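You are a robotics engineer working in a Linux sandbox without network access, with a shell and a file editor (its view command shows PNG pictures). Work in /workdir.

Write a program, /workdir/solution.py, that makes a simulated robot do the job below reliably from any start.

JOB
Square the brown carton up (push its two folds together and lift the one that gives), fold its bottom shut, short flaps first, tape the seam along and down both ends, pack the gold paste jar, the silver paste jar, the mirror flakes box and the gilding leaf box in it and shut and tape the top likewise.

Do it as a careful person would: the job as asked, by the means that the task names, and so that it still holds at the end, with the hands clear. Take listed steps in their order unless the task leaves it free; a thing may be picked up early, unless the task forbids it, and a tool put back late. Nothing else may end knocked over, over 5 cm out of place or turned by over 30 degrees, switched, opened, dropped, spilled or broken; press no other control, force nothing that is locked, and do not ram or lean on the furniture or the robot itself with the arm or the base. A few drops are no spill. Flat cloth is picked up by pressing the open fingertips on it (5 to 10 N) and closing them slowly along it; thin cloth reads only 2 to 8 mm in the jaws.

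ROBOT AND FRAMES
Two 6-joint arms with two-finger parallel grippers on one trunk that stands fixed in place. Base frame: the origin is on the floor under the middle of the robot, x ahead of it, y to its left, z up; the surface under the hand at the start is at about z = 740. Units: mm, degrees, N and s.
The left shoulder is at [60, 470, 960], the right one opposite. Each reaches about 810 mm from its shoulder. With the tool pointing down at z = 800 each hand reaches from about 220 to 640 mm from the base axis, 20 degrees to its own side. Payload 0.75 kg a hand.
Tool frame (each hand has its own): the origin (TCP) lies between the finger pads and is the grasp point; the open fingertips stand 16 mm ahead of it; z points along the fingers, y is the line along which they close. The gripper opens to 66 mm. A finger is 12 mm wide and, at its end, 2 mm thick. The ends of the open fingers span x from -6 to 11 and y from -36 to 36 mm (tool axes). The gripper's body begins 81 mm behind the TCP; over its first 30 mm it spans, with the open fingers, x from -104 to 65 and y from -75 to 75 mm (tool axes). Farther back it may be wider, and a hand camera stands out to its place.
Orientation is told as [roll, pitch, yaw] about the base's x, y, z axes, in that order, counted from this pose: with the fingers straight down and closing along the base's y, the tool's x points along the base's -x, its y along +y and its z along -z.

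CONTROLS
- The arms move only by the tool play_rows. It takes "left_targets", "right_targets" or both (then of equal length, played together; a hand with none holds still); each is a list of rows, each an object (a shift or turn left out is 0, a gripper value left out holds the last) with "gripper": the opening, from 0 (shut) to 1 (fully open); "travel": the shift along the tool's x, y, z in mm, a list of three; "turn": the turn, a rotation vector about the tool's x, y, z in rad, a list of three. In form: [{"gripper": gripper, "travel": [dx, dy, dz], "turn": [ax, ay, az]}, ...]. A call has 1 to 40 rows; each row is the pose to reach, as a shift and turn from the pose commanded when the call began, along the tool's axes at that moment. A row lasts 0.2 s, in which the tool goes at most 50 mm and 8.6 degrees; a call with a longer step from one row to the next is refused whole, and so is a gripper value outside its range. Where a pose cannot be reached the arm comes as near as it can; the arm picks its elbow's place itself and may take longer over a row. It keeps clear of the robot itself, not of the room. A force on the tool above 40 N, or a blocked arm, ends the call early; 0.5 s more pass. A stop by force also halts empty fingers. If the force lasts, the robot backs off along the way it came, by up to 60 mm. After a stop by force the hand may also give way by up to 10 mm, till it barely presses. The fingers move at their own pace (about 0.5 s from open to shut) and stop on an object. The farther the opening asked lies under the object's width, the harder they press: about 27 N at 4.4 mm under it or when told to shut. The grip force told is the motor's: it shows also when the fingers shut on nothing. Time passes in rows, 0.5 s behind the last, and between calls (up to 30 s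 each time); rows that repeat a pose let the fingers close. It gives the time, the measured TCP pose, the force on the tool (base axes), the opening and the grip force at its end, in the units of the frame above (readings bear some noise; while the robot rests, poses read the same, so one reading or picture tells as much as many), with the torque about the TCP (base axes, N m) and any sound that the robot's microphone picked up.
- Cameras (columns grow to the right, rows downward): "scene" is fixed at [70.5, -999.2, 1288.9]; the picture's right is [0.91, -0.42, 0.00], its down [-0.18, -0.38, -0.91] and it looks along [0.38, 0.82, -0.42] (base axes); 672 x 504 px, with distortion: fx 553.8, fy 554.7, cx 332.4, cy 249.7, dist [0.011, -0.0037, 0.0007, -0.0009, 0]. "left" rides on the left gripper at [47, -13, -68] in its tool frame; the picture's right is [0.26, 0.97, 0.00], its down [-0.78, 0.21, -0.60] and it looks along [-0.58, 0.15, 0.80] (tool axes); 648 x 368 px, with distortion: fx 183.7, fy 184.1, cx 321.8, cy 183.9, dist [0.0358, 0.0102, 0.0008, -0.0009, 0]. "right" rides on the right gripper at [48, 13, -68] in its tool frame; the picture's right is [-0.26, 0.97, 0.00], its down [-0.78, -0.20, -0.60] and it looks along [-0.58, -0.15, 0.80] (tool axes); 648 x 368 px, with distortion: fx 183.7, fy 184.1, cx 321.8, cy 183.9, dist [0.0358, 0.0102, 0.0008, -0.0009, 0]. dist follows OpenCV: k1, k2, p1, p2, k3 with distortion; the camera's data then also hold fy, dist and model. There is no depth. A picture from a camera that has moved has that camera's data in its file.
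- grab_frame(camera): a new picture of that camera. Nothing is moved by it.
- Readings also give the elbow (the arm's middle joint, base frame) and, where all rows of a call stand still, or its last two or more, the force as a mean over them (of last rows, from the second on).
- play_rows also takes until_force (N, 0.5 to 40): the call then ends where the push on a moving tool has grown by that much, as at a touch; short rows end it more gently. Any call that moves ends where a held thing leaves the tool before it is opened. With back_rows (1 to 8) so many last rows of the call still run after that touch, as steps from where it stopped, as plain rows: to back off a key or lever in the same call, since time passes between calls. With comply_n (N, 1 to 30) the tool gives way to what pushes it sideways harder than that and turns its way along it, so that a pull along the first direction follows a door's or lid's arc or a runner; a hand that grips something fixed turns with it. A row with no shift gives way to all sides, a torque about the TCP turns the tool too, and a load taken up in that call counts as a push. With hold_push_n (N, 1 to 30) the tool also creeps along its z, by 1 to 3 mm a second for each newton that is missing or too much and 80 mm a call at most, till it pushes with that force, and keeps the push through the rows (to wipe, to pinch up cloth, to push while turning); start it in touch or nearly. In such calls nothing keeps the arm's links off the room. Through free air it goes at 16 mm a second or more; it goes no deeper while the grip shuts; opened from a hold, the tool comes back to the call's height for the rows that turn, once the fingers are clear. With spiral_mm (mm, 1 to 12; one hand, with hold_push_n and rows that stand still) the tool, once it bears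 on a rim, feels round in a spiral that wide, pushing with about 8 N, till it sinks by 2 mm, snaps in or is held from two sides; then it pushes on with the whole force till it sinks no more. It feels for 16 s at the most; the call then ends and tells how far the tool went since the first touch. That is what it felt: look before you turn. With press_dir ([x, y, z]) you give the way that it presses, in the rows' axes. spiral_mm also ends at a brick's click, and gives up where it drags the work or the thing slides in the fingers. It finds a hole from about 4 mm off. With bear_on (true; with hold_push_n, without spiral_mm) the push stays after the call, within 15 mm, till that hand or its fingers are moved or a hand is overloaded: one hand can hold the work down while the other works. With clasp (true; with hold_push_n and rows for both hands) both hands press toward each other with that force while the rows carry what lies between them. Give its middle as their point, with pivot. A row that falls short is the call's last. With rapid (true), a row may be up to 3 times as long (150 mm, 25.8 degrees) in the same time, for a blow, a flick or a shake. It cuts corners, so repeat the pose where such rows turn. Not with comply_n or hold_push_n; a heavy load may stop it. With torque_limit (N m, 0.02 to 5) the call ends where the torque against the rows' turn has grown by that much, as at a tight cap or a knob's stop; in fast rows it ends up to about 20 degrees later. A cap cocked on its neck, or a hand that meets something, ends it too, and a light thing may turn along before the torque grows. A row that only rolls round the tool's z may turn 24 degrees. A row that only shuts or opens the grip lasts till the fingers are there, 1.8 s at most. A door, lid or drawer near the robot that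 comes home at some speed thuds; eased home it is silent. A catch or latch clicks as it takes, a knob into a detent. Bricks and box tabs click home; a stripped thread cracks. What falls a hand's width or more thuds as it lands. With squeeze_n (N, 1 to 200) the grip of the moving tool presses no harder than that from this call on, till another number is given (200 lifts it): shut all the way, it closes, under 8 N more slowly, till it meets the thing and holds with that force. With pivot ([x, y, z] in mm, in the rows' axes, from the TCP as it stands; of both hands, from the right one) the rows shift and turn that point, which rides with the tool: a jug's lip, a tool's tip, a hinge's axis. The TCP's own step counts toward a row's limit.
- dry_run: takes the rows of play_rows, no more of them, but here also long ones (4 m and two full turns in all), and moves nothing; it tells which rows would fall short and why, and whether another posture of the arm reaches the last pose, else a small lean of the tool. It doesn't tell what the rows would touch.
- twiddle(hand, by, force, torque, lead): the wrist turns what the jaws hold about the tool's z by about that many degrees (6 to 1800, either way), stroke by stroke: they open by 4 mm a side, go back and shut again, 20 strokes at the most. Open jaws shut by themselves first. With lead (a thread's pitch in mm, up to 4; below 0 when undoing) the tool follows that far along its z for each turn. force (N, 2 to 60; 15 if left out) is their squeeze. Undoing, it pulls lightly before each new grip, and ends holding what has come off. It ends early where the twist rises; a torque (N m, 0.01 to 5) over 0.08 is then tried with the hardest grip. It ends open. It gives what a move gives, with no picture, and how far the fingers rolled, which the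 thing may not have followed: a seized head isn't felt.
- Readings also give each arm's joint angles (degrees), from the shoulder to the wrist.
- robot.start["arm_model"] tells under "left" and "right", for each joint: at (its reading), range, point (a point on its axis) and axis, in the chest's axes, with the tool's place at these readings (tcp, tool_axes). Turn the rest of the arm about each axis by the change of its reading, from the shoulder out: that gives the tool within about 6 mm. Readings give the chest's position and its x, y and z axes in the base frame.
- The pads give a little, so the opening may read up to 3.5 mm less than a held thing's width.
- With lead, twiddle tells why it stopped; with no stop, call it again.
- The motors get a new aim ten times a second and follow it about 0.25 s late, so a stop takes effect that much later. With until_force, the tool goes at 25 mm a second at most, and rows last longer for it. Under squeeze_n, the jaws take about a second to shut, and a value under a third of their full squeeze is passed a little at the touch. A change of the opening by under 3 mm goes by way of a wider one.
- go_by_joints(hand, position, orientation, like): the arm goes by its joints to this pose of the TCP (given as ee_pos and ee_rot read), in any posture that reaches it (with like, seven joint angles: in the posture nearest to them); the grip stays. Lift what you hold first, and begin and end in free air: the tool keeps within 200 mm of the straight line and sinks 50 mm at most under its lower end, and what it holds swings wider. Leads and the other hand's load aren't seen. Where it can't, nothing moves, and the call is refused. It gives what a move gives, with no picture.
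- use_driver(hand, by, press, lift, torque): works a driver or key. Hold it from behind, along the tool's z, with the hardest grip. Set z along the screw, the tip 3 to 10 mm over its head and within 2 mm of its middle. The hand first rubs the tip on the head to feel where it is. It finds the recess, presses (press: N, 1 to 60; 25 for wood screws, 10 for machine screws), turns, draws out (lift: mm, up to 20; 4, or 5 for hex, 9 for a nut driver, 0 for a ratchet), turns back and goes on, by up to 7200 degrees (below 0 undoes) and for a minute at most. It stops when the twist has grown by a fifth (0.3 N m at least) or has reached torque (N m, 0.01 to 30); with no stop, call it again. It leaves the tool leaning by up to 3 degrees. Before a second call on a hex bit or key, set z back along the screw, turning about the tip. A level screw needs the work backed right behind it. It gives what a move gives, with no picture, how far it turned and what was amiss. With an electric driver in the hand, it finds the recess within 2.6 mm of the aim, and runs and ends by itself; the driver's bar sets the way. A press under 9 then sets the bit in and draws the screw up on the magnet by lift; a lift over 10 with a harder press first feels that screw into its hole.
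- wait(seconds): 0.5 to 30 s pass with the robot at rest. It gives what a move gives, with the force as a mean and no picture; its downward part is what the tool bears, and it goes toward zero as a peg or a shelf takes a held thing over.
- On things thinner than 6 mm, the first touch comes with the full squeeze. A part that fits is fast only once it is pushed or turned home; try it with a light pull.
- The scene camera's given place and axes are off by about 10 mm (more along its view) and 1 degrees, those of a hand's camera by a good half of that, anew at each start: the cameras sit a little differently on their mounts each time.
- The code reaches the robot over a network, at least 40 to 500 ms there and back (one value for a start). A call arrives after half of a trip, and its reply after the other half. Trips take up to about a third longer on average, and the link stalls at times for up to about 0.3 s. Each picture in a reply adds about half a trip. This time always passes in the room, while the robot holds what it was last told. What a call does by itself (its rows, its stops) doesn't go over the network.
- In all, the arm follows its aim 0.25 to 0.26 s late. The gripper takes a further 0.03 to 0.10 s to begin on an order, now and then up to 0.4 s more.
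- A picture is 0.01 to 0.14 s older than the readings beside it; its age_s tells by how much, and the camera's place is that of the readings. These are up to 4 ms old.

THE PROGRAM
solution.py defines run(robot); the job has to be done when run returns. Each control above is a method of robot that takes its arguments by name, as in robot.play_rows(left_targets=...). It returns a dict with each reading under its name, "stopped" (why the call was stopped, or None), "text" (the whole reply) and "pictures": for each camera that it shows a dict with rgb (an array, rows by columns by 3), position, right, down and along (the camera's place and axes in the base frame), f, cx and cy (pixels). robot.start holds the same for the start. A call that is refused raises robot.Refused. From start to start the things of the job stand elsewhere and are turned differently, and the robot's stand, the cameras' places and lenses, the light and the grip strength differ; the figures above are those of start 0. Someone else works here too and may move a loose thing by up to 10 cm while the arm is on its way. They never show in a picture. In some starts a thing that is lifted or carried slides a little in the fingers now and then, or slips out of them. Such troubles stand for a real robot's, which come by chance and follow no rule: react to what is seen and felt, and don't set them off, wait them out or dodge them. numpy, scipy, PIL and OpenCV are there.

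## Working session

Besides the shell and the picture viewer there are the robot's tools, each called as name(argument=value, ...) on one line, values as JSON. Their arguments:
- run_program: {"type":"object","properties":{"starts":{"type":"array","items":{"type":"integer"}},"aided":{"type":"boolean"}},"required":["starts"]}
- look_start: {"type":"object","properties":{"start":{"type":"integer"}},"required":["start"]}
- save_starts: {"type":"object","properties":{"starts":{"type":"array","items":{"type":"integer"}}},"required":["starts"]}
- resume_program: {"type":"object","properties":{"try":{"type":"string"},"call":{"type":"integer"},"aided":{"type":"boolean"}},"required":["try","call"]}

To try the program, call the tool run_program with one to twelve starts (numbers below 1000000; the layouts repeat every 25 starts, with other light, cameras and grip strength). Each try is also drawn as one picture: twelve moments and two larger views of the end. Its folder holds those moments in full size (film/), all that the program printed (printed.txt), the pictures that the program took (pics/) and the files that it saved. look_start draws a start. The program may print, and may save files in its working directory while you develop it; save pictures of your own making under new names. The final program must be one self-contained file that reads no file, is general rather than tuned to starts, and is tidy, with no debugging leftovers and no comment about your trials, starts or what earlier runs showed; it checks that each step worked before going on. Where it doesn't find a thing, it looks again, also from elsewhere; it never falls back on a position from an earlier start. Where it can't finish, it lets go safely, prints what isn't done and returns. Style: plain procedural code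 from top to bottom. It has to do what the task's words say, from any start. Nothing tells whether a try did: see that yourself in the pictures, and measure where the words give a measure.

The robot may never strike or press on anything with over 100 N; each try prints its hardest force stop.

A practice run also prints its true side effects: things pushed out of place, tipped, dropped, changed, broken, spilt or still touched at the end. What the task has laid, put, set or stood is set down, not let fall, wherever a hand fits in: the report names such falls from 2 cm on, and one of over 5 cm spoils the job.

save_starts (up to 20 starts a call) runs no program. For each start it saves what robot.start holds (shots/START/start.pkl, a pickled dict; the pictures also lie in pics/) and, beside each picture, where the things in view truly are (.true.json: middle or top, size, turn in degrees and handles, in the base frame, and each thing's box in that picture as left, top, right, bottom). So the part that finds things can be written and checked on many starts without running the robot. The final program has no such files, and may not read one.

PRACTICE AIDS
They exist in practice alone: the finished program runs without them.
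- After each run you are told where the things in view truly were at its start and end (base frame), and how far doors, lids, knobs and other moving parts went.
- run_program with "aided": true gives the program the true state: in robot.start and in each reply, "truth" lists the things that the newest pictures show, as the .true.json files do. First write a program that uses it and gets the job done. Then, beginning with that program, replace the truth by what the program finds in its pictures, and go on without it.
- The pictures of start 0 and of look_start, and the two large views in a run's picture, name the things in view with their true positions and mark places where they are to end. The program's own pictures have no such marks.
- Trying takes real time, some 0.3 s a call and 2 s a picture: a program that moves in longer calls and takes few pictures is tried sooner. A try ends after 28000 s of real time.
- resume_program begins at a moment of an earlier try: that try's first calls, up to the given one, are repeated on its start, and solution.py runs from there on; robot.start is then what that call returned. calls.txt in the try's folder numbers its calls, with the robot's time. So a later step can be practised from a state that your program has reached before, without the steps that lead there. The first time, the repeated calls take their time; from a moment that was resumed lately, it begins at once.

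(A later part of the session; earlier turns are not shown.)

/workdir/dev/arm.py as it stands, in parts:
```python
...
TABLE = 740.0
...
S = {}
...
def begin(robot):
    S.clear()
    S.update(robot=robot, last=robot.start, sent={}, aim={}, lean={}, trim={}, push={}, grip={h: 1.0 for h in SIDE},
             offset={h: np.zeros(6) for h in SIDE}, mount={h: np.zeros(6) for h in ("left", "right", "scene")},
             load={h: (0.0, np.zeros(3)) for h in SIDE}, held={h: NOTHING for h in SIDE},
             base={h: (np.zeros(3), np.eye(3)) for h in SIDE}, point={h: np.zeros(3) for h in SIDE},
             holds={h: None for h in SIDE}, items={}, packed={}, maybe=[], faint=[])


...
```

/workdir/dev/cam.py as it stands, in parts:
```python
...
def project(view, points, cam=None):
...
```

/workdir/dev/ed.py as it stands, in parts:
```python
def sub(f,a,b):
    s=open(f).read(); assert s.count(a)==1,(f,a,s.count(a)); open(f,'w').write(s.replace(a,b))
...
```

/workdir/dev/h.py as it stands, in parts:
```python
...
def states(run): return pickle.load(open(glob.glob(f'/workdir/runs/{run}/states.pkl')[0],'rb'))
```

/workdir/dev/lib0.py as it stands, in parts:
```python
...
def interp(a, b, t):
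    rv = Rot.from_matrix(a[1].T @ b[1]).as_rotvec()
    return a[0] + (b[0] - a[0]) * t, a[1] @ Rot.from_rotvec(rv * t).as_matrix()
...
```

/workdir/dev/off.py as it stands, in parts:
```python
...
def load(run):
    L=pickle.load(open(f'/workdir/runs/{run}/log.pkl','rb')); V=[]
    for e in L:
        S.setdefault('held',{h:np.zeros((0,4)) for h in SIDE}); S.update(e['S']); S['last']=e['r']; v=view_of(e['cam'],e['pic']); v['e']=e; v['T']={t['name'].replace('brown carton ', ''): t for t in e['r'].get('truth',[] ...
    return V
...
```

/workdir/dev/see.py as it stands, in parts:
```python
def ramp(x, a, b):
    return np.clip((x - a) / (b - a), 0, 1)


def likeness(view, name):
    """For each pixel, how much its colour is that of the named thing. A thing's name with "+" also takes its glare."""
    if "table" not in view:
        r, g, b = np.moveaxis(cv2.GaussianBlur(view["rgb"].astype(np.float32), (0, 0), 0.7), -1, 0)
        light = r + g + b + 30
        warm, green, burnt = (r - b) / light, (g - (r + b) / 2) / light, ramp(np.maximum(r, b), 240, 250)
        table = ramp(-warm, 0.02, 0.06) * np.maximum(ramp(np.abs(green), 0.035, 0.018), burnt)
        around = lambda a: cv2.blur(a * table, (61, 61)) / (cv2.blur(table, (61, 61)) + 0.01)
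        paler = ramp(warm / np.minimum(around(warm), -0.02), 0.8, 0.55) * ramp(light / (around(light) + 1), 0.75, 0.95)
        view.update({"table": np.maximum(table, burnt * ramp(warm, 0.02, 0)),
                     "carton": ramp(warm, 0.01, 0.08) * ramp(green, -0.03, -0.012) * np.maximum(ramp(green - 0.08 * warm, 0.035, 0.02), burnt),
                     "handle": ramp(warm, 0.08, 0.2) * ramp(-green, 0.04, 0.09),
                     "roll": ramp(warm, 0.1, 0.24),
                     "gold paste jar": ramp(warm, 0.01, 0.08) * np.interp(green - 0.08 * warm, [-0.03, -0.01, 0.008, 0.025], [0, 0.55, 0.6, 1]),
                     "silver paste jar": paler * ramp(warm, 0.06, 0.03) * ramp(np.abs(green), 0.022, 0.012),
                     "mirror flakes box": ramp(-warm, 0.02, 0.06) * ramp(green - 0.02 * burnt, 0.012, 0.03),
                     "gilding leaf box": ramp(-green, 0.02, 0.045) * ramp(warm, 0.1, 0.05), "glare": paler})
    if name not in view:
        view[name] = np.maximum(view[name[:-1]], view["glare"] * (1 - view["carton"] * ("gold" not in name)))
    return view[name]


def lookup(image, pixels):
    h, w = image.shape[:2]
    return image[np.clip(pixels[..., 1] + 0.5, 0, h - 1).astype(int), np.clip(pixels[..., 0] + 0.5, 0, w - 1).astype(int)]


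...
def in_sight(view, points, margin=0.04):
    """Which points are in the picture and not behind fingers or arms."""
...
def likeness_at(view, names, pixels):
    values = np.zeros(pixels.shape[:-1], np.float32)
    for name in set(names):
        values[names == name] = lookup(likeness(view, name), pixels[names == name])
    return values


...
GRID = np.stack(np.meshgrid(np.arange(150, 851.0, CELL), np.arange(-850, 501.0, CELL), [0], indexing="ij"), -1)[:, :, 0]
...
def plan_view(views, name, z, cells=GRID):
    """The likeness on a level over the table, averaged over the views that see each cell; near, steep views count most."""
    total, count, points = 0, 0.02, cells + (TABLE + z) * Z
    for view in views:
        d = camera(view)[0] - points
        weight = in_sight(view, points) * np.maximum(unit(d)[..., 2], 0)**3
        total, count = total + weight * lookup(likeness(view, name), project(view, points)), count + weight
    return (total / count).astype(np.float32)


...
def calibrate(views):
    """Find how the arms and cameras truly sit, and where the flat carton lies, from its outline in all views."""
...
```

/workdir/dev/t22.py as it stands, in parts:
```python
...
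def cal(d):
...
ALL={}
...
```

```bash
cd /workdir/dev; cat go.py items.py main.py dbg2.py t22.py t21.py
```

```text
BOTH = ("left", "right")
OTHER = {"left": "right", "right": "left"}
SHUT, OPEN = dict.fromkeys(BOTH, 0), dict.fromkeys(BOTH, 1)
WORK = vec(376, -30, -19)
REST = {h: (vec(310, -370 * SIDE[h], 1030), rot(Z, 20 * SIDE[h]) @ DOWN) for h in SIDE}


def tip(p, R, at=(3.5, 0, 16)):
    """The tool's pose that puts the fingertips at p."""
    return p - R @ at, R


def up(pose, z):
    return pose[0] + z * Z, pose[1]


def away(pose, mm):
    return pose[0] + mm * unit(Z - pose[1][:, 2]), pose[1]


def slant(F, a, b, heading):
    """The tool pointing down, turned by heading and then tipped about F's x and y."""
    return F @ rot(vec(a, b, 0), 1) @ rot(Z, heading) @ DOWN


def bearing(hand, p):
    return np.degrees(np.arctan2(p[1] - shoulder(hand)[1], p[0] - shoulder(hand)[0]))


def stretch(hand, p):
    return np.linalg.norm(p[..., :2] - shoulder(hand)[:2], axis=-1)


def things(but=None):
    gun = gun_boxes(gun_on_table(S["gun"])) if but != "gun" and S["holds"]["right"] != "gun" else []
    return (S["carton"] if but != "carton" else []) + gun + [item_box(n, at) for n, at in S["items"].items() if n != but]


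def route(hand, goal, other_q):
    """A joint path to the goal that keeps clear of everything, by way of higher places nearer the shoulder if need be."""
    start, best = aim(hand), (-999, None)
    for k, (rise, pull) in enumerate([(None, 0), (0, 15), (50, 30), (110, 70), (60, 150), (170, 130), (130, 240)]):
        stops = [] if rise is None else [
            (vec(*p[:2], max(start[0][2], goal[0][2]) + rise) - min(pull, stretch(hand, p) - 230) * vec(*cs(bearing(hand, p)), 0), R)
            for p, R in (start, goal)]
        path = [S["aim"][hand]]
        try:
            for stop in stops + [goal]:
                path += swing_path(hand, stop, path[-1])
        except Trouble:
            continue
        opening = 66 * S["grip"][hand]
        gap = min(clearance(hand, path[1:], things() + [TABLE_TOP, STAND], opening), arm_gap({hand: path, OTHER[hand]: [other_q]}, opening))
        best = max(best, (gap - k / 2, path[1:]), key=lambda b: b[0])
        if gap > 15:
            break
    if best[0] < -8:
        raise Trouble(f"the {hand} hand has no clear way to {np.round(goal[0])}")
    return best[1]


def travel(goals, grip=None):
    """Move through free air, the hands in the order given where they can't go together."""
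    ends, paths = dict(S["aim"]), {}
    S["grip"].update(grip or {})
    for hand, goal in goals.items():
        paths[hand] = route(hand, goal, ends[OTHER[hand]])
        ends[hand] = paths[hand][-1]
    if len(paths) == 1 or arm_gap(paths) > 15:
        return play(paths)
    for hand in paths:
        play({hand: paths[hand]})


def look(*names):
    return [view_of(name, S["robot"].grab_frame(camera=name)["pictures"][name]) for name in names]


def gaze(hand, target, far=370, steep=47, aside=0):
    """A pose on the hand's own side from which its camera sees the target over the fingers."""
    R = rot(Z, bearing(hand, target) + aside) @ rot(Y, steep - 90) @ DOWN
    eye = target - far * R[:, 2]
    return tip(eye, R @ rot(Y, 12), (48, 13 * SIDE[hand], -68))


def look_at(target, steep=47, aside=0):
    """Pictures of a place from the scene camera and from each free hand that can get a view of it."""
    goals = {}
    for hand in BOTH:
        poses = [gaze(hand, target, far, s, aside) for far, s in ((370, steep), (350, 62), (330, 75), (450, 42), (560, 35))]
        for pose in poses * (not S["holds"][hand]):
            path = trace(hand, [pose])
            if path and ease(path) > 6 and stretch(hand, pose[0]) > 260:
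                goals[hand] = pose
                break
    travel(goals, {hand: 1 for hand in goals})
    return look(*goals, "scene")


SURVEY = {"left": [(330, 260, 1000, 0, 10, 0), (260, 100, 970, -20, -10, -10), (300, 120, 910, -20, -30, -50),
                   (400, 100, 920, -30, 20, -120), (460, 280, 890, -40, 40, 10), (360, 140, 920, -50, 20, 30),
                   (280, 300, 980, -50, -40, 130), (300, 240, 940, -40, 30, 20)],
          "right": [(380, -180, 1020, 0, 10, 30), (260, -160, 1000, 20, -20, 30), (280, -440, 1020, 10, -40, 60),
                    (400, -460, 940, 40, 10, 60), (330, -450, 1000, 0, 10, -10), (460, -460, 940, 50, -30, -110),
                    (260, -360, 960, 50, -30, -100), (400, -340, 980, 20, 10, 10)]}


def survey():
    """Look the table over from many sides, calibrate on the flat carton and find everything."""
    views = []
    for order in range(8), range(6, -1, -1):
        for k in order:
            swing({h: (vec(*p[k][:3]) + 25 * (order.step < 0) * Z, slant(np.eye(3), *p[k][3:])) for h, p in SURVEY.items()})
            views += look(*BOTH)
        views += look("scene")
        at, share = calibrate(views)
        if share > 0.6:
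            break
    else:
        raise Trouble("I can't make out the flat carton")
    set_carton("lying", np.r_[at, 2.2])
    S["room"] = map_table(views)
    S["gun"] = spot_gun(views)[0]
    for name in sorted(ITEMS, key=lambda n: "silver" in n):
        S["items"][name], share = spot_item(name, views)
        if share < 0.35:
            find_item(name, [])
    S["clutter"] = map_clutter(views, things())


def find(what, at, fit_at, spot, views):
    """Fit a thing where it was; if it isn't there, search pictures from other places. Once those have shown that a thing
    is merely hard to make out from close by, a faint match will do."""
    for k, place in enumerate([None, at[:2], at[:2], (420, 120), (520, -100), (420, -380)]):
        if k:
            views = views[-4:] + look_at(vec(*place, TABLE), 62, 25 * (-1)**k)
        new, share = fit_at(at, views)
        moved = np.linalg.norm(new[:2] - at[:2])
        if not k and share > (0.3 if moved < 7 else 0.45):
            return new
        if not k and share > 0.1 and moved < 20 and what in S["faint"]:
            return at
        if k and share < 0.55:
            new, share = spot(views)
        if k and share > 0.35:
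            S["faint"] += [what] * int(np.linalg.norm(new[:2] - at[:2]) < 6)
            return new
    raise Trouble(f"I can't find the {what}")


def find_item(name, views):
    S["items"][name] = find(name, S["items"][name], lambda at, v: fit_item(name, at, v), lambda v: spot_item(name, v), views)


def carton_boxes(stance, x):
    """x holds the carton's place and turn, the angle between its walls and, standing, the bends of the upper flaps."""
    if stance == "lying":
        return panels(lying(*x), x[3])
    high, lower = (116.3, 0) if stance == "on its flaps" else (47.3, 90)
    return panels((vec(x[0], x[1], TABLE + high), rot(Z, x[2])), x[3], [*x[4:]] + [lower] * 4)


def set_carton(stance, x):
    S.update(stance=stance, at=x, carton=carton_boxes(stance, x))


def set_bends(short, long):
    set_carton(S["stance"], np.r_[S["at"][:4], short, short, long, long])


def fit_carton(stance, x, views, wide=1):
    near = [("other", corners(box)) for box in things("carton")]
    sigma = np.r_[7 * wide, 7 * wide, 2.5 * wide**0.7, 3 if x[3] > 10 else 0.5, 7, 7, 7, 7][:len(x)]
    return fit(lambda v: carton_parts(carton_boxes(stance, v)) + near, x, sigma, views, 5 if wide == 1 else 10)


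def find_carton():
    """Measure the carton from both sides, starting from how it should be or else from how it may be."""
    stance, at = S["stance"], S["at"]
    others = [np.r_[at[:3], wall] for wall in (2.2, 87, 65, 35)] if stance == "lying" else [
        np.r_[at[:4], a, a, b, c] for a, b, c in ((0, 0, 0), (80, 0, 0), (88, 45, 45), (88, 40, 0), (90, 90, 90), (0, -54, -54))]
    guesses = [(stance, at, 1), (stance, at, 3), *[(*m, 5) for m in S["maybe"]], *[(stance, x, 3) for x in others], (stance, at, 8)]
    for steep, aside in (47, 0), (62, 20), (40, -20):
        views = look_at(np.mean([box[0] for box in S["carton"]], 0), steep, aside)
        best = None, None, 0.52
        for stance, x, wide in guesses:
            x, share = fit_carton(stance, x, views, wide)
            if share > best[2] + 0.04:
                best = stance, x, share
            if share > 0.7:
                break
        if best[0]:
            S["maybe"] = []
            return set_carton(*best[:2])
    raise Trouble("the carton isn't as it should be")


def same_place(a, b):
    return np.linalg.norm(a[:2] - b[:2]) < 8 and abs(a[2] - b[2]) < 3.5


def approach_carton(goals, grip):
    """Bring the hands up to the carton, and again if it has been moved meanwhile."""
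    for _ in range(3):
        travel(goals(), grip)
        x, share = fit_carton(S["stance"], S["at"], look(*BOTH, "scene"))
        if share > 0.4 and same_place(x, S["at"]):
            return
        before = S["at"]
        find_carton()
        if same_place(before, S["at"]):
            return travel(goals(), grip)
    raise Trouble("the carton keeps moving")


def zone(at, u0, u1, half):
    return block((vec(at[0], at[1], TABLE), rot(Z, at[2])), (u0 + u1) / 2 * X, ((u1 - u0) / 2, half, 1))


WORK_ZONE = [zone(WORK, -118, 118, 88), zone(WORK, -175, 190, 42)]
OPEN_CARTON = carton_boxes("upright", np.r_[WORK, 90, 0, 0, -55, -55])


def fits_in(hand, pose, boxes, gap=6):
    """Whether the open hand can come down to this pose and leave it again."""
    path = trace(hand, [pose, away(pose, 70)])
    return bool(path) and ease(path) > 2.5 and min(clearance(hand, path, boxes + [STAND]), clearance(hand, path, [TABLE_TOP], first=12)) > gap


def grasp_pose(name, at, heading, lean, side):
    R = rot(Z, heading) @ rot(X, side) @ rot(Y, -lean) @ DOWN
    return tip(vec(at[0], at[1], TABLE + max(ITEMS[name][2] - 16, 4 + 0.58 * abs(side))), R)


def grasps(name, at, boxes, packing, gap=6, hands=BOTH):
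    """The ways to take hold of an item, best first: hand, heading, lean and sideways lean."""
    ways = []
    for hand in (hand for hand in hands if stretch(hand, at) < 760):
        ahead = bearing(hand, at)
        headings = [(ahead + turn, 0) for turn in range(-140, 141, 20)] if "jar" in name else [
            (at[2] + turn + off, off) for turn in (0, 180) for off in (0, -14, 14)]
        for (heading, off), lean, side in product(headings, (10, 18, 28) if packing else (-15, 0, 10, 18, 28, 42), (0, -7, 7)):
            turn = abs(wrap(heading - ahead))
            cost = abs(lean - 15) + 3 * abs(side) + 3 * abs(off) + turn / 6 + max(turn - 80, 0) / 2 + stretch(hand, at) / 10
            ways.append((cost, hand, heading, lean, side))
    return (way[1:] for way in sorted(ways) if fits_in(way[1], grasp_pose(name, at, *way[2:]), boxes, gap))


def still_there(name, hand):
    before = S["items"][name]
    find_item(name, look(hand))
    return np.linalg.norm(S["items"][name][:2] - before[:2]) < 5


def take_item(name, plan):
    """Pick an item up. plan gives the grasp, and whatever goes with it, for where the item is."""
    for _ in range(6):
        way, rest = plan()
        hand, before = way[0], S["items"][name]
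        travel({OTHER[hand]: REST[OTHER[hand]], hand: away(grasp_pose(name, before, *way[1:]), 65)}, {hand: 1})
        find_item(name, look(hand))
        at = S["items"][name]
        turn = wrap(at[2] - before[2], 180) * ("box" in name)
        pose = grasp_pose(name, at, way[1] + turn, *way[2:])
        if steps(aim(hand), away(pose, 65), 10, 8) > 1 or not trace(hand, [pose]):
            continue
        move({hand: away(pose, 32)}, mm=15)
        settle(hand, within=2.5)
        if still_there(name, hand) and steps(aim(hand), pose, 35, 1) < 1:
            move({hand: pose}, mm=10)
            if tool(hand)[0][2] - pose[0][2] < 8 and -9 < jaws(hand, 0) - ITEMS[name][1] < 6:
                break
            jaws(hand, 1)
            move({hand: away(pose, 65)}, mm=20)
            find_item(name, [])
    else:
        raise Trouble(f"I didn't get hold of the {name}")
    S["holds"][hand], S["held"][hand] = name, np.array([(3.5, 0, 16, ITEMS[name][0] / 2 + 2)])
    S["home"] = hand, name, S["items"].pop(name), pose
    move({hand: away(pose, 70)}, mm=20)
    return hand, rest


def plan_drag(name):
    """A hand, and its poses with the fingertips on the item, that draw the item to where it can be grasped. They press far
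    enough behind its leading edge for it not to tip."""
    at, size, boxes = S["items"][name], ITEMS[name], things(name)
    hands = sorted(BOTH, key=lambda hand: stretch(hand, at))
    for packing, far, turn, hand in product((True, False), (70, 110, 150, 200), sorted(range(-160, 161, 20), key=abs), hands):
        way = -vec(*cs(bearing(hand, at) + turn), 0)
        places = np.linspace(at, at + far * way, 9)
        rims = np.array([item_points(name, place) for place in places])
        gaps = np.min([plan_gap(rims, on_table(boxes)), lookup(S["clutter"], cell_of(rims)), lookup(S["room"], cell_of(rims))], (0, 2))
        if gaps[1:].min() < min(gaps[0], 8) - 1 or not all(any(grasps(name, place, boxes, packing)) for place in places[-2:]):
            continue
        edge = size[0] / 2 if "jar" in name else 0.5 / np.max(np.abs(way @ rot(Z, at[2])) / size)
        lead = min(edge - 1.1 * size[2], 7 * ramp(stretch(hand, at), 735, 760))
        points = places * (1, 1, 0) + lead * way + (TABLE + size[2]) * Z
        leans = np.interp(stretch(hand, points), [450, 600, 700, 765], [0, 14, 39, 58])
        for side, more, heading in product((0, -15, 15), (0, 12, -12, 25), (0, 30, -30, 70, -70)):
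            poses = [tip(p, slant(rot(Z, bearing(hand, p)), side, -lean - more, heading), (8, 0, 16)) for p, lean in zip(points, leans)]
            path = trace(hand, [up(poses[0], 40), *poses, up(poses[-1], 40)])
            if path and ease(path) > 1 and clearance(hand, path, boxes + [STAND, TABLE_TOP], 10) > 4:
                return hand, poses, places[-1]
    raise Trouble(f"I can't get at the {name}")


def drag(name):
    hand, poses, to = plan_drag(name)
    travel({OTHER[hand]: REST[OTHER[hand]], hand: up(poses[0], 40)}, {hand: 1})
    if still_there(name, hand) and steps(aim(hand), poses[0], 43, 1) < 1:
        move({hand: up(poses[0], 10)}, mm=8, grip={hand: 0.15})
        move({hand: poses[0]}, mm=3, push={hand: -7 * Z})
        play({hand: solve(hand, [between(a, b, t) for a, b in zip(poses, poses[1:]) for t in (0.33, 0.67, 1)])})
        move({hand: up(poses[-1], 15)}, mm=5, push={hand: 0 * Z})
        move({hand: up(poses[-1], 50)}, grip={hand: 1})
        S["items"][name] = to
        find_item(name, look(hand))


def bring_in_reach(name):
    for _ in range(4):
        if not any(grasps(name, S["items"][name], things(name), False)):
            drag(name)


def let_go(hand, pose):
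    """Lower the held item to this pose and open the fingers."""
    name = S["holds"][hand]
    if width(hand) < 25:
        raise Trouble(f"the {name} has slipped from the fingers")
    move({hand: pose}, mm=5)
    jaws(hand, (ITEMS[name][1] + 13) / 66)
    S["holds"][hand], S["held"][hand] = None, NOTHING


def free_spots(hand, name, zones):
    """The places and turns outside these zones at which a hand may set an item down, and the item's two ends there."""
< truncated lines 341-369 >
...bearing(h, spots.T)) for h in BOTH], 0)
        for spot in spots[np.argsort(cost)[:400:8]]:
            if can_set(spot) and any(grasps(name, spot, boxes, False, 12, [OTHER[hand]])):
                onward = parking(name, spot, now, later, [OTHER[hand]])
                found += [(onward[0] + 300, way, spot)] if onward else []
                break
    return min(found, key=lambda f: f[0], default=None)


def put_aside(name, now, later):
    def plan():
        bring_in_reach(name)
        found = parking(name, S["items"][name], now, later)
        if not found:
            raise Trouble(f"there is no room to put the {name} aside")
        _, way, to = found
        return way, (to, grasp_pose(name, to, to[2], *way[2:]))
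    hand, (to, pose) = take_item(name, plan)
    travel({hand: away(pose, 70)})
    move({hand: away(pose, 18)}, mm=20)
    settle(hand, within=3)
    let_go(hand, pose)
    S["items"][name] = to
    move({hand: away(pose, 65)}, mm=20)
    find_item(name, look(hand))


def in_the_way(zones):
    return [name for name, at in S["items"].items() if plan_gap(np.vstack([item_points(name, at), at]), zones).min() < 4]


def make_room(now, later):
    """Move the items out of the zones needed now. Those that will be in the way later, or hard to pack, go too if there is
    a place where they can stay; the ones farthest from the right hand have the least choice and go first."""
    for _ in range(12):
        urgent = in_the_way(now)
        awkward = [n for n, at in S["items"].items() if n in in_the_way(later) or not any(grasps(n, at, OPEN_CARTON, True, 12))]
        for name in sorted(set(urgent + awkward), key=lambda n: -stretch("right", S["items"][n])):
            found = parking(name, S["items"][name], now, later)
            if found and (name in urgent or found[0] < 2000):
                break
        else:
            if not urgent:
                return
            name = urgent[0]
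        put_aside(name, now, later)
    if in_the_way(now):
        raise Trouble("I can't make room on the table")


def get_clear():
    """After a mishap: stop pushing, lift the hands and put back what they hold."""
    for hand in BOTH:
        reach = [mm for mm in (70, 35, 10) if trace(hand, [away(aim(hand), mm)], S["aim"][hand])]
        with suppress(Trouble):
            move({hand: away(aim(hand), max(reach, default=0))}, mm=10, push={hand: 0 * Z})
    for hand in BOTH:
        if S["holds"][hand] == "gun":
            put_gun_back()
        elif S["holds"][hand]:
            _, name, at, pose = S["home"]
            if width(hand) > 25:
                travel({hand: away(pose, 70)})
                let_go(hand, pose)
                move({hand: away(pose, 65)})
            S["items"][name], S["holds"][hand], S["held"][hand] = at, None, NOTHING


def attempt(step):
    for k in range(6):
        try:
            if k:
                get_clear()
                if "stance" in S:
                    find_carton()
            return step()
        except Exception as trouble:
            why = trouble
    return str(why)


def run(robot):
    begin(robot)
    for hand in BOTH:
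        resync(hand)
    for k, (_, step) in enumerate(STEPS):
        why = attempt(step)
        if why:
            print(f"Stopped: {why}. Not done: {', '.join(name for name, _ in STEPS[k:])}.")
            with suppress(Trouble, robot.Refused):
                get_clear()
            break
    with suppress(Trouble, robot.Refused):
        travel(REST, OPEN)


import pickle, time, sys, traceback, copy
np.set_printoptions(precision=1, suppress=True, linewidth=250)
OUT=open('out.txt','w'); TR=open('trace.txt','w'); NC=[0]; STATES={}; TRUE={}; FITS=open('fits.pkl','wb')
I=lambda v:'['+' '.join('%d'%round(x) for x in v)+']'
def P(*a): print(*a,file=OUT,flush=True); print('>>',*a,file=TR,flush=True)
def state(): return copy.deepcopy({k:v for k,v in S.items() if k not in('robot','last')})
def where():
    fs=[f for f in traceback.extract_stack() if f.name in TOP]; return '>'.join(f.name[:4] for f in fs[:-1])+''.join(f'>{f.name}:{f.lineno}' for f in fs[-1:])
TOP='drag survey take_item put_aside slide_flat raise_fold stand_up shut_flaps crease_short fold_short raise_long hold_short_and_fold_long take_gun put_gun_back tape_seam turn_over splay pack get_clear find_carton find bring_back lay_tape'.split()
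def gauge(p,yaw=0):
    g=S.get('gauge',(0*Z,np.eye(3))); return np.r_[g[0]+g[1]@vec(*p),yaw+turn_of(g[1])[2]]
def cpose(T):
    a=None
    for n,f in(('left wall',0),('right wall',0),('back wall',1)):
        if n in T: a=180-T[n]['now'] if f else T[n]['now']
    if a is None: return
    c,s=cs(a); A=[];B=[]
    mid={'left':vec(-100-1.7*s,0,1.7*c),'right':vec(100+1.7*s,0,-1.7*c),'front':vec(-70*c,0,-70*s-1.7),'back':vec(70*c,0,70*s+1.7)}
    for w,m in mid.items():
        n='brown carton' if w=='front' else w+' wall'
        if n in T: A.append(m);B.append(T[n]['centre'])
        for e,k in(('top',1),('bottom',-1)):
            n=f'{w} {e} flap'
            if n in T: A.append(m+Y*k*(45.5 if w in('front','back') else 41.6)); B.append(T[n]['pivot'])
    if len(A)<4: return
    A=np.array(A);B=np.array(B); R=Rot.align_vectors(B-B.mean(0),A-A.mean(0))[0].as_matrix()
    return B.mean(0)-R@A.mean(0),R,a
def ctrue():
    c=cpose(TRUE)
    if not c: return np.zeros(6)
    p,R,a=c; lie=abs(R[2,2])>.7
    g=gauge(p-lie*70*cs(a)[0]*R[:,0],np.degrees(np.arctan2(R[1,0],R[0,0])))
    return vec(g[0],g[1],g[3] if lie else wrap(g[3],180),a if lie or R[2,1]>0 else 180-a,p[2]-740,np.degrees(np.arccos(min(1,abs(R[2,2 if lie else 1])))))
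def tstr():
    T=TRUE; s='C'+I(ctrue())
    for e in('bottom','top'): s+=' '+e[0].upper()+':'+','.join(f"{T[f'{w} {e} flap']['now']:.0f}" if f'{w} {e} flap' in T else '' for w in('left','right','front','back'))
    return s
def true_at(n):
    t=TRUE.get(n); return gauge(t['centre'],t['yaw'])[[0,1,3]] if t else np.full(3,9999)
def gstr():
    t=TRUE.get('red tape gun')
    if t is None: return ''
    G0=compose(tool('right'),GUN_HELD); c=gauge(t['centre'])[:3]; hd=gauge(t['handles'][0])[:3]
    def res(x):
        R=rot(x,1)@G0[1]; hz=np.abs(R[2])@vec(*t['size'])
        return np.r_[c+R@vec(-93,-17,0)-hd,1.5*(np.degrees(np.arccos(R[2,2]))-t['tilt']),hz-np.ptp(t['foot_top_z']),.02*x]
    G=c,rot(least_squares(res,np.zeros(3)).x,1)@G0[1]; d=compose(inverse(G0),G); o,F=rim(ctrue() if ctrue().any() else None)
    return f" gun{I(d[0]+d[1]@GUN_GRIP-GUN_GRIP)}{I(turn_of(d[1]))} roller{I((G[0]+G[1]@ROLLER-o-BOARD*Z)@F)}"
def istr():
    o,F=rim(ctrue()); return ' '.join(f"{n[:3]}{I((gauge(TRUE[n]['centre'])[:3]-o)@F)}t{TRUE[n]['tilt']}" for n in ITEMS if n in TRUE and n not in S['items'])
class Spy:
    def __init__(s,r): s.r=r; s.start=r.start; s.Refused=r.Refused
    def __getattr__(s,n):
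        def f(**k):
            x=getattr(s.r,n)(**k); NC[0]+=1
            if n!='grab_frame': TRUE.clear()
            TRUE.update({t['name'].replace('brown carton ', ''): t for t in x.get('truth',[])})
            if x.get('stopped'): P(f'#{NC[0]} STOPPED',where(),x['stopped'][:160])
            if x.get('heard') and x['heard'].replace('rip','').strip(', '): P(f'#{NC[0]} heard',where(),x['heard'])
            if n=='grab_frame': cv2.imwrite(f"s{NC[0]:03d}_{k['camera']}.jpg",x['pictures'][k['camera']]['rgb'][...,::-1])
            elif len(S['aim'])==2:
                S['last']=x; t=f"#{NC[0]} {x['time_s']:.0f}s {where()} "
                for h in SIDE:
                    if h+'_targets' in k or n=='wait': t+=f"{h[0].upper()}{I(tool(h)[0])}e{I(tool(h)[0]-aim(h)[0])}F{I(x[h+'_contact_force'])}w{width(h):.1f}{'g%d'%x[h+'_grasp_force'] if 'take_gun' in t else ''} q{true_joints(h)[2]:.0f} "
                    if np.abs(true_joints(h)-S['aim'][h]).max()>12 and len(k.get(h+'_targets',[]))<40: P(f'#{NC[0]} JOINTS',where(),h,I(true_joints(h)),I(S['aim'][h]))
                print(t+tstr()+(gstr() if S['holds']['right']=='gun' else '')+' '+(istr() if 'pack' in t or 'take_item' in t or 'put_aside' in t else ''),x.get('heard') or '',file=TR,flush=True)
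            return x
        return f
def spy(name,after):
    f=globals()[name]
    def g(*a,**k):
        r=f(*a,**k); after(r,*a,**k); return r
    globals()[name]=g
SAVED={}
def dump(kind,args,views,r,true):
    for v in views:
        if 'id' not in v: v['id']=len(SAVED); SAVED[v['id']]=1; pickle.dump(('view',{k:x for k,x in v.items() if k=='rgb' or not(isinstance(x,np.ndarray) and x.size>999) and k!='balls'}),FITS)
    st=state()
    for k in('room','clutter'):
        if k in st: st[k]=np.uint8(np.minimum(st[k],255))
    pickle.dump((kind,dict(args=args,views=[v['id'] for v in views],S=st,r=r,true=true,where=where(),n=NC[0],T=dict(TRUE))),FITS); FITS.flush()
def after_cal(r,views):
    t=ctrue(); R=rot(Z,r[0][2]-t[2])
    if t.any(): S['gauge']=(vec(*r[0][:2],0)-R@vec(*t[:2],0),R)
    P('calibrated',r[0]-t[:3],round(r[1],2)); dump('cal',(),views,r,t)
def after_carton(r,stance,x,views,wide=1):
    t=ctrue(); P(f"  #{NC[0]} fit {where()} w{wide} {I(r[0])} sh{r[1]:.2f} err{r[0][:4]-t[:4] if t.any() else ''} {tstr()[tstr().index('B:'):] if len(x)>4 else ''}"); dump('carton',(stance,x,wide),views,r,t)
def after_item(r,name,at,views):
    if 'spot_item' in [f.name for f in traceback.extract_stack()]: return
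    e=r[0]-true_at(name); e[2]=wrap(e[2],180)*('box' in name); P(f"  #{NC[0]} {name[:3]} {where()} {I(r[0])} moved{I(r[0]-at)} sh{r[1]:.2f} err{I(e)}"); dump('item',(name,at),views,r,true_at(name))
def after_gun(r,at,views): P(f"  #{NC[0]} gun {I(r[0])} moved{I(r[0]-at)} sh{r[1]:.2f} err{r[0]-true_at('red tape gun')}"); dump('gun',(at,),views,r,true_at('red tape gun'))
spy('calibrate',after_cal); spy('fit_carton',after_carton); spy('fit_item',after_item); spy('fit_gun',after_gun); spy('spot_item',lambda r,n,v:after_item(r,n,r[0],v))
spy('check_gun',lambda r,*c:P(f'  #{NC[0]} slid',I(S['roller']),gstr()))
def after_fit(r,shape,x0,sigma,views,*a):
    if 'check_gun' in shape.__qualname__ and not x0.any(): P(f'  #{NC[0]} slid fit',I(r[0]),round(r[1],2)); dump('held',(),views,r,gstr())
spy('fit',after_fit)
class Halt(BaseException): pass
def traced(k,name,f):
    def g():
        STATES[NC[0]]=(k,state()); pickle.dump(STATES,open('states.pkl','wb')); P(f"== #{NC[0]} {S['last']['time_s']:.0f}s {name} {tstr()}",istr() if k>7 else '')
        if k>LAST: raise Halt
        try: f()
        except Exception as e:
            P('TROUBLE',repr(e),[(f.name,f.lineno) for f in traceback.extract_tb(e.__traceback__)][1:7])
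            if not RETRY: raise Halt
            raise
    return name,g
STEPS=[traced(k,*s) for k,s in enumerate(STEPS)]
run0=run
def run(robot):
    global STEPS,resync,begin
    t=time.time()
    if robot.start['time_s']>1:
        import glob,re
        c=[(f,int(n)) for f in glob.glob('/workdir/runs/0[4-9]*/out.txt')+glob.glob('/workdir/runs/1*/out.txt') for n,s in re.findall(r'== #(\d+) (\d+)s',open(f).read()) if abs(int(s)-robot.start['time_s'])<3]
        c=[(pickle.load(open(f.replace('out.txt','states.pkl'),'rb'))[n],n,f) for f,n in sorted(c)]
        (k,st),NC[0],f=min(c,key=lambda c:sum(np.linalg.norm(fk(h,c[0][1]['aim'][h]-c[0][1]['offset'][h])[0]-robot.start[h+'_ee_pos']) for h in SIDE))
        P('resumed',f); STEPS=STEPS[k:]; r0=resync; n=[0]
        def begin(r): S.update(packed={},maybe=[],faint=[],point={h:0*Z for h in SIDE}); S.update(st,robot=r,last=r.start)
        def resync(h):
            n[0]+=1
            if n[0]>2: r0(h)
    if 'experiment' in globals(): STEPS=[traced(0,'exp',experiment),traced(999,'end',None)]
    try: run0(Spy(robot))
    except Halt: print('halt')
    except Exception: P(traceback.format_exc()); print('EXC')
    if INSPECT and S['stance']!='lying' and not any(S['holds'].values()):
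        o,F=rim(); travel(REST,OPEN)
        for u,w,hd in (150,-70,145),(-160,-30,10): travel({'right':(o+F@vec(u,w,25),slant(F,0,0,hd))}); cv2.imwrite(f'end{u}.png',look('right')[0]['rgb'][...,::-1])
    P('END',tstr(),istr() if len(S.get('at',()))>4 else '',"real",round(time.time()-t),"calls",NC[0],'sim',S['last']['time_s'])
import os; os.environ['OMP_NUM_THREADS']=os.environ['OPENBLAS_NUM_THREADS']='1'
exec(open('h.py').read())
def cal(d):
    V={}
    with open(d+'/fits.pkl','rb') as f:
        while 1:
            try: k,x=pickle.load(f)
            except EOFError: return
            if k=='view': V[x['id']]=x
            elif k=='cal': return [V[i] for i in x['views']],x['true'],x['T']
            else: return
ALL={}
for d in sorted(glob.glob('/workdir/runs/0[4-6]*')):
    if os.path.exists(d+'/fits.pkl'):
        c=cal(d)
        if c and c[1].any(): ALL[int(d.split('start')[1])]=d
if __name__=='__main__':
  pickle.dump(ALL,open('/workdir/v/allcal.pkl','wb')); rows=[]
  for n,d in ALL.items():
    views,t,_=cal(d); r=[]
    inside=np.array([on_flat(t,u,v,8) for u in range(-60,200,10) for v in range(-80,81,10)])
    ring=np.array([on_flat(t,u,v,0) for u in range(-200,340,10) for v in range(-220,221,10) if max(abs(u-70)-170,abs(v)-116)>40]); ring=ring[(ring[:,0]>300)&(ring[:,1]<120)]
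    for cam in 'left','right','scene':
        for P in ring,inside:
            px=np.vstack([lookup(cv2.blur(v['rgb'],(3,3)),project(v,P))[in_sight(v,P)] for v in views if v['name']==cam]).astype(float); px=px[px.max(1)<245]
            R,G,B=px.T; L=R+G+B+30; r+=[np.median((R-B)/L),np.median((G-(R+B)/2)/L),np.median(L)/1000]
    rows.append([n]+list(1000*np.array(r)))
  rows=np.array(rows); np.set_printoptions(precision=0); print(len(rows))
  print(np.nanpercentile(rows[:,1:],[0,10,50,90,100],0)); print(rows[rows[:,0]==176][:,1:]); pickle.dump(rows,open('/workdir/v/cast.pkl','wb'))
  a=rows[:,1:].reshape(-1,6); a=a[np.isfinite(a).all(1)]; np.set_printoptions(precision=2); print(np.corrcoef(a.T)); print(a.std(0),(a[:,3]-a[:,0]).std(),(a[:,4]-a[:,1]).std())
exec(open('h.py').read())
import resource,time
rss=lambda:resource.getrusage(0).ru_maxrss//1024
print('start',rss())
c=[d for d in fits(sys.argv[1]) if d['kind']=='cal'][0]; views=c['views']; t=time.process_time(); print('loaded',rss(),c['true'])
S['held']={h:NOTHING for h in SIDE}
print(spot_flat(views),rss(),time.process_time()-t)
im=np.hstack([plan_view(views,'carton',8)[::-1,::-1],plan_view(views,'table',0)[::-1,::-1]])
im=cv2.resize(np.uint8(im*255),None,fx=2,fy=2); sc=cv2.resize(views[-1]['rgb'][...,::-1],(376,282))
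cv2.imwrite('/workdir/v/a.png',np.hstack([np.dstack([im]*3),sc]))
at,sh=calibrate(views); print(at,sh,rss(),time.process_time()-t)
set_carton("lying", np.r_[at, 2.2]); S["room"] = map_table(views); S["gun"] = spot_gun(views)[0]; print(rss(),time.process_time()-t)
for name in sorted(ITEMS, key=lambda n: "silver" in n): S["items"][name], share = spot_item(name, views); print(name,rss(),time.process_time()-t)
print({k:(v.dtype.name) for k,v in views[0].items() if isinstance(v,np.ndarray) and v.size>999})
```

```bash
cd /workdir/dev; cat h.py t6.py t12.py t14.py ends.py; python3 ends.py 061; python3 - <<E
import pickle,numpy as np
r=pickle.load(open('/workdir/v/cast.pkl','rb')); np.set_printoptions(precision=0,suppress=True,linewidth=200)
print(np.nanpercentile(r[:,1:],[0,10,50,90,100],0)); print(r[r[:,0]==176])
E
```

```text
import pickle,sys,glob
for f in 'arm cam room see go items flat box main'.split(): exec(compile(open(f'/workdir/dev/{f}.py').read(),f+'.py','exec'))
np.set_printoptions(precision=1, suppress=True, linewidth=200)
class R0: start={}
begin(R0)
def fits(run):
    V={};out=[]
    with open(glob.glob(f'/workdir/runs/{run}/fits.pkl')[0],'rb') as f:
        while 1:
            try: k,d=pickle.load(f)
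            except EOFError: break
            if k=='view': V[d['id']]=d
            else: d['kind']=k; d['views']=[V[i] for i in d['views']]; out.append(d)
    return out
def states(run): return pickle.load(open(glob.glob(f'/workdir/runs/{run}/states.pkl')[0],'rb'))
import os; os.environ['OMP_NUM_THREADS']=os.environ['OPENBLAS_NUM_THREADS']='1'
exec(open('h.py').read())
from multiprocessing import Pool
def job(run):
  run=run.split('/')[-1]; out=run[-6:]+' '; last={}
  for d in fits(run):
    if d['kind']=='item' and sys.argv[1] in d['args'][0] and d['true'][0]<2000 and 'item:1052' not in d['where']:
        S.update(d['S']); n=d['args'][0]; t=d['true']
        if len(d['views'])>1:
            S['items'][n]=t+(50,50,0); r=spot_item(n,d['views']); k='S%d'%len(d['views'])
        else: r=fit_item(n,t+(3,-3,2),d['views']); k=''
        e=np.linalg.norm(r[0][:2]-t[:2]); out+=f"{k}{n[:2] if sys.argv[1]==' ' else ''}:{r[1]:.2f}{'(E%d)'%e if e>4 else ''} ".replace('0.','')
  return out
for o in Pool(2).imap(job,sorted(sum((glob.glob('/workdir/runs/'+g) for g in sys.argv[2:]),[]))): print(o)
exec(open('h.py').read())
ims=[]
for d in fits(sys.argv[1]):
    if d['kind']=='item' and d['n'] in map(int,sys.argv[2:]):
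        S.update(d['S']); name=d['args'][0]; v=[v for v in d['views'] if v['name']!='scene'][-1]; im=cv2.resize(v['rgb'][...,::-1],None,fx=2,fy=2)
        for at,c in (d['true'],(0,255,0)),(d['r'][0],(0,0,255)):
            P_=item_points(name,at); w,_,_=outline(v,[(name,P_)])
            for p in project(v,w@P_): cv2.circle(im,tuple(map(int,2*p+.5)),1,c,-1)
        ims.append(im[60:500,360:940])
cv2.imwrite('../v/a.png',np.hstack(ims))
exec(open('h.py').read())
for run in sorted(sum((glob.glob('/workdir/runs/'+g+'*') for g in sys.argv[1:]),[])):
    run=run.split('/')[-1]; E={'left':[],'right':[]}; c=''
    for d in fits(run):
        if d['kind']=='cal': c=f"flat{np.round(d['r'][0])} sh{d['r'][1]:.2f}"
        if d['kind']=='item' and len(d['views'])==1 and d['true'][0]<2000 and d['r'][1]>.5: E[d['views'][0]['name']].append(d['r'][0][:2]-d['true'][:2])
    print(run,c,*[f"{h[0]}{np.median(e,0).round()}" for h,e in E.items() if e])
import sys,glob,cv2,numpy as np
cols=[]
for d in sorted(glob.glob(f'/workdir/runs/{sys.argv[1]}*/')):
    a,b=cv2.imread(d+'end-160.png'),cv2.imread(d+'end150.png')
    if a is None: continue
    c=np.vstack([a[130:310,240:430][::-1,::-1],b[120:320,250:440][::-1,::-1]]).copy(); cv2.putText(c,d[-4:-1],(2,14),0,.5,(0,0,255),2); cols.append(c)
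cv2.imwrite('/workdir/v/a.png',np.hstack(cols))
[[-141.  -13.  328.   -4.   -4.  346. -124.  -17.  337.  118.   -5.  342. -153.  -17.  328.  109.   -4.  386.]
 [-115.   -7.  394.  135.    0.  433. -110.   -8.  391.  135.   -1.  436. -117.  -10.  361.  127.    1.  400.]
 [ -81.   -3.  445.  164.    6.  506.  -81.   -3.  461.  170.    5.  506.  -78.   -3.  428.  166.    6.  491.]
 [ -57.    1.  511.  191.   10.  569.  -49.    2.  531.  200.   12.  563.  -10.    2.  492.  189.   13.  567.]
 [ -30.    8.  551.  223.   15.  604.    7.    6.  576.  240.   17.  609.  340.    6.  559.  228.   25.  596.]]
[[176. -37.   5. 479. 196.   6. 558.   7.   0. 389. 240.  -2. 488. -52.   2. 346. 192.   8. 528.]][ WARN:0@0.052] global loadsave.cpp:275 findDecoder imread_('/workdir/runs/061_start176/end-160.png'): can't open/read file: check file path/integrity
[ WARN:0@0.052] global loadsave.cpp:275 findDecoder imread_('/workdir/runs/061_start176/end150.png'): can't open/read file: check file path/integrity
[ WARN:0@0.078] global loadsave.cpp:275 findDecoder imread_('/workdir/runs/061_start179/end-160.png'): can't open/read file: check file path/integrity
[ WARN:0@0.078] global loadsave.cpp:275 findDecoder imread_('/workdir/runs/061_start179/end150.png'): can't open/read file: check file path/integrity
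```

View /workdir/v/a.png

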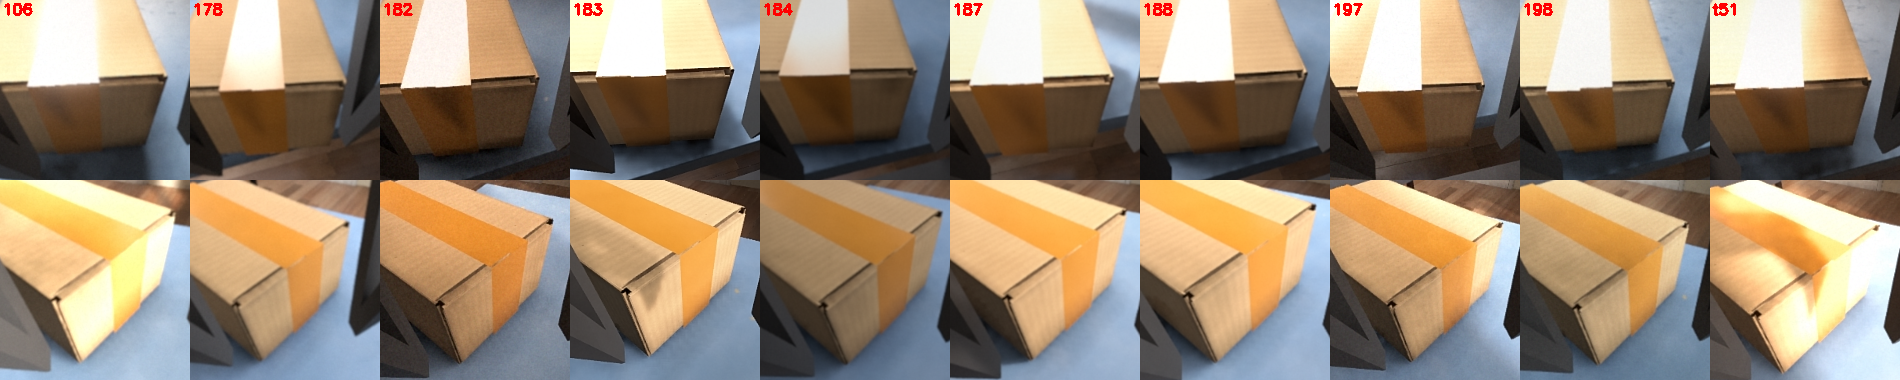

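```bash
cd /workdir/dev; cat > t23.py <<'E'
__name__='x'; exec(open('t22.py').read())
rooms=[]; rows=[]
cast={int(r[0]):r[1:] for r in pickle.load(open('/workdir/v/cast.pkl','rb'))}
for n,d in ALL.items():
    st=pickle.load(open(d+'/states.pkl','rb')); s=[s for k,s in st.values() if k>0]
    if s and n!=176: rooms.append(s[0]['room']>0)
m=np.mean(rooms,0); cv2.imwrite('/workdir/v/a.png',cv2.resize(np.uint8(255*m[::-1,::-1]),None,fx=2,fy=2))
for th in .98,.5: c=GRID[m>th]; print(th,c.min(0),c.max(0))
pts=GRID[20:100:2,70:210:2]+TABLE*Z
print(pts.reshape(-1,3).min(0),pts.reshape(-1,3).max(0))
for n,d in ALL.items():
    views,t,_=cal(d); r=[]
    for k,cam in enumerate(('left','right','scene')):
        px=np.vstack([lookup(cv2.blur(v['rgb'],(5,5)),project(v,pts))[in_sight(v,pts)] for v in views if v['name']==cam]).astype(float); N=len(px); px=px[(px.max(1)<240)&(px.sum(1)>200)]
        R,G,B=px.T; L=R+G+B+30; w=(R-B)/L; a,b=np.percentile(w,[10,45]); c=px[(w>a)&(w<b)].mean(0)
        r+=[len(px)/N*100,1000*(c[0]-c[2])/(c.sum()+30),cast[n][6*k],1000*(c[1]-(c[0]+c[2])/2)/(c.sum()+30),cast[n][6*k+3],1000*c[0]/c[1],1000*c[2]/c[1]]
    rows.append([n]+r)
rows=np.array(rows); np.set_printoptions(precision=0); print(np.nanpercentile(rows[:,1:],[0,10,50,90,100],0))
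a=rows[:,1:].reshape(-1,3,7); print(np.nanpercentile(a[...,4]-a[...,1],[0,10,50,90,100],0)); print(np.nanpercentile(a[...,2]-a[...,1],[0,10,50,90,100],0))
E
python3 t23.py
```

```text
0.98 [ 330. -510.    0.] [715. 135.   0.]
0.5 [ 235. -850.    0.] [850. 235.   0.]
[ 250. -500.  740.] [640. 190. 740.]
[[  56. -139. -141.  -13.   -4.  787. 1078.   59. -134. -124.  -17.  118.  812. 1038.   40. -153. -153.  -12.  109.  766. 1052.]
 [  73. -120. -115.   -7.  135.  823. 1114.   76. -113. -110.   -8.  135.  827. 1096.   70. -119. -117.   -9.  127.  828. 1102.]
 [  87.  -87.  -81.   -3.  164.  865. 1157.   90.  -85.  -81.   -3.  170.  873. 1142.   86.  -91.  -78.   -2.  166.  867. 1152.]
 [  96.  -71.  -57.    1.  191.  893. 1221.   95.  -55.  -49.    2.  200.  925. 1202.   96.  -65.  -10.    1.  189.  909. 1217.]
 [  97.  -44.  -30.    9.  223.  936. 1256.   97.  -25.    7.    6.  240.  957. 1280.   99.  -31.  340.    8.  228.  953. 1286.]]
[[ 69. 194. 187.]
 [245. 241. 238.]
 [260. 256. 257.]
 [268. 270. 272.]
 [275. 276. 278.]]
[[ -5. -34. -13.]
 [  1.  -0.  -0.]
 [  7.   6.   4.]
 [ 19.  17.  81.]
 [ 31.  32. 408.]]
```

View /workdir/v/a.png

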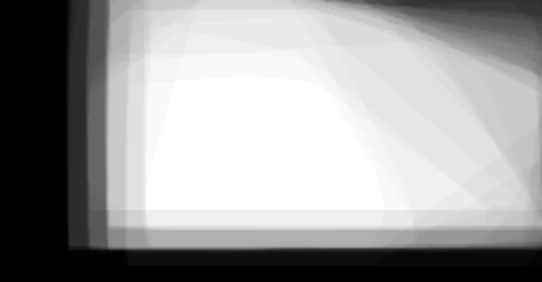

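```bash
cd /workdir/dev; cp see.py old/see_061.py; cat > e35.py <<'E'
exec(open('ed.py').read())
sub('see.py','''def likeness(view, name):
    """For each pixel, how much its colour is that of the named thing. A thing's name with "+" also takes its glare."""
    if "table" not in view:
        r, g, b = np.moveaxis(cv2.GaussianBlur(view["rgb"].astype(np.float32), (0, 0), 0.7), -1, 0)
        light = r + g + b + 30
        warm, green, burnt = (r - b) / light, (g - (r + b) / 2) / light, ramp(np.maximum(r, b), 240, 250)
''','''def balance_colours(views):
    """Find the gains for red and blue that take each camera's colour cast out of the pale blue table."""
    points = GRID[20:100:2, 70:210:2] + TABLE * Z
    for name in S["mount"]:
        rgb = np.vstack([lookup(cv2.blur(v["rgb"], (5, 5)), project(v, points))[in_sight(v, points)] for v in views if v["name"] == name]) + 1.0
        rgb = rgb[(rgb.max(1) < 240) & (rgb.sum(1) > 200)]
        S["gain"][name] = 1, 1
        if len(rgb) > 100:
            r, g, b = rgb[np.argsort(rgb[:, 0] / rgb[:, 2])][len(rgb) // 10:len(rgb) // 2].mean(0)
            S["gain"][name] = np.clip([0.865 * g / r, 1.15 * g / b], 0.8, 1.25).tolist()


def likeness(view, name):
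    """For each pixel, how much (0 to 255) its colour is that of the named thing. A name with "+" also takes the thing's glare."""
    if "table" not in view:
        r, g, b = np.moveaxis(cv2.GaussianBlur(view["rgb"].astype(np.float32), (0, 0), 0.7), -1, 0)
        burnt = ramp(np.maximum(r, b), 240, 250)
        r, b = (c * (gain + (1 - gain) * burnt) for c, gain in zip((r, b), S["gain"][view["name"]]))
        light = r + g + b + 30
        warm, green = (r - b) / light, (g - (r + b) / 2) / light
''')
s=open('see.py').read()
a=s.index('        view.update({"table"'); b=s.index('def lookup')
s=s[:a]+'''        maps = {"table": np.maximum(table, burnt * ramp(warm, 0.02, 0)),
                "carton": ramp(warm, 0.01, 0.08) * ramp(green, -0.03, -0.012) * np.maximum(ramp(green - 0.08 * warm, 0.035, 0.02), burnt),
                "handle": ramp(warm, 0.08, 0.2) * ramp(-green, 0.04, 0.09),
                "roll": ramp(warm, 0.1, 0.24),
                "gold paste jar": ramp(warm, 0.01, 0.08) * np.interp(green - 0.08 * warm, [-0.03, -0.01, 0.008, 0.025], [0, 0.55, 0.6, 1]),
                "silver paste jar": paler * ramp(warm, 0.06, 0.03) * ramp(np.abs(green), 0.022, 0.012),
                "mirror flakes box": ramp(-warm, 0.02, 0.06) * ramp(green - 0.02 * burnt, 0.012, 0.03),
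                "gilding leaf box": ramp(-green, 0.02, 0.045) * ramp(warm, 0.1, 0.05), "glare": paler}
        view.update({key: np.uint8(255 * values) for key, values in maps.items()})
    if name not in view:
        view[name] = np.maximum(view[name[:-1]], np.uint8(view["glare"] * (1 - view["carton"] / 255 * ("gold" not in name))))
    return view[name]


'''+s[b:]
open('see.py','w').write(s)
sub('see.py','lookup(likeness(view, name), pixels[names == name])','lookup(likeness(view, name), pixels[names == name]) / 255')
sub('see.py','weight * lookup(likeness(view, name), project(view, points)), count','weight * lookup(likeness(view, name), project(view, points)) / 255, count')
sub('go.py','''        at, share = calibrate(views)
''','''        balance_colours(views)
        at, share = calibrate(views)
''')
sub('arm.py','items={}, packed={},','gain={}, items={}, packed={},')
E
python3 e35.py; grep -n 'likeness(' arm.py cam.py room.py see.py go.py items.py flat.py box.py main.py
cat > t24.py <<'E'
__name__='x'; exec(open('t22.py').read())
views,t,T=cal(ALL[int(sys.argv[1])]); balance_colours(views); print(S['gain'])
vs=[v for v in views if v['name']==sys.argv[2]][:6]
cv2.imwrite('../v/a.png',cv2.resize(np.hstack([np.vstack([v['rgb'][...,::-1],np.dstack([likeness(v,'table'),likeness(v,'glare'),likeness(v,'carton')])]) for v in vs]),None,fx=.5,fy=.5,interpolation=cv2.INTER_AREA))
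E
python3 t24.py 176 right
```

```text
see.py:19:def likeness(view, name):
see.py:117:        values[names == name] = lookup(likeness(view, name), pixels[names == name]) / 255
see.py:209:        total, count = total + weight * lookup(likeness(view, name), project(view, points)) / 255, count + weight
{'left': [0.9665320873131918, 1.0656120862176437], 'right': [0.9003783109264879, 1.1114988054982888], 'scene': [0.9694014722163161, 1.0476758808944833]}
```

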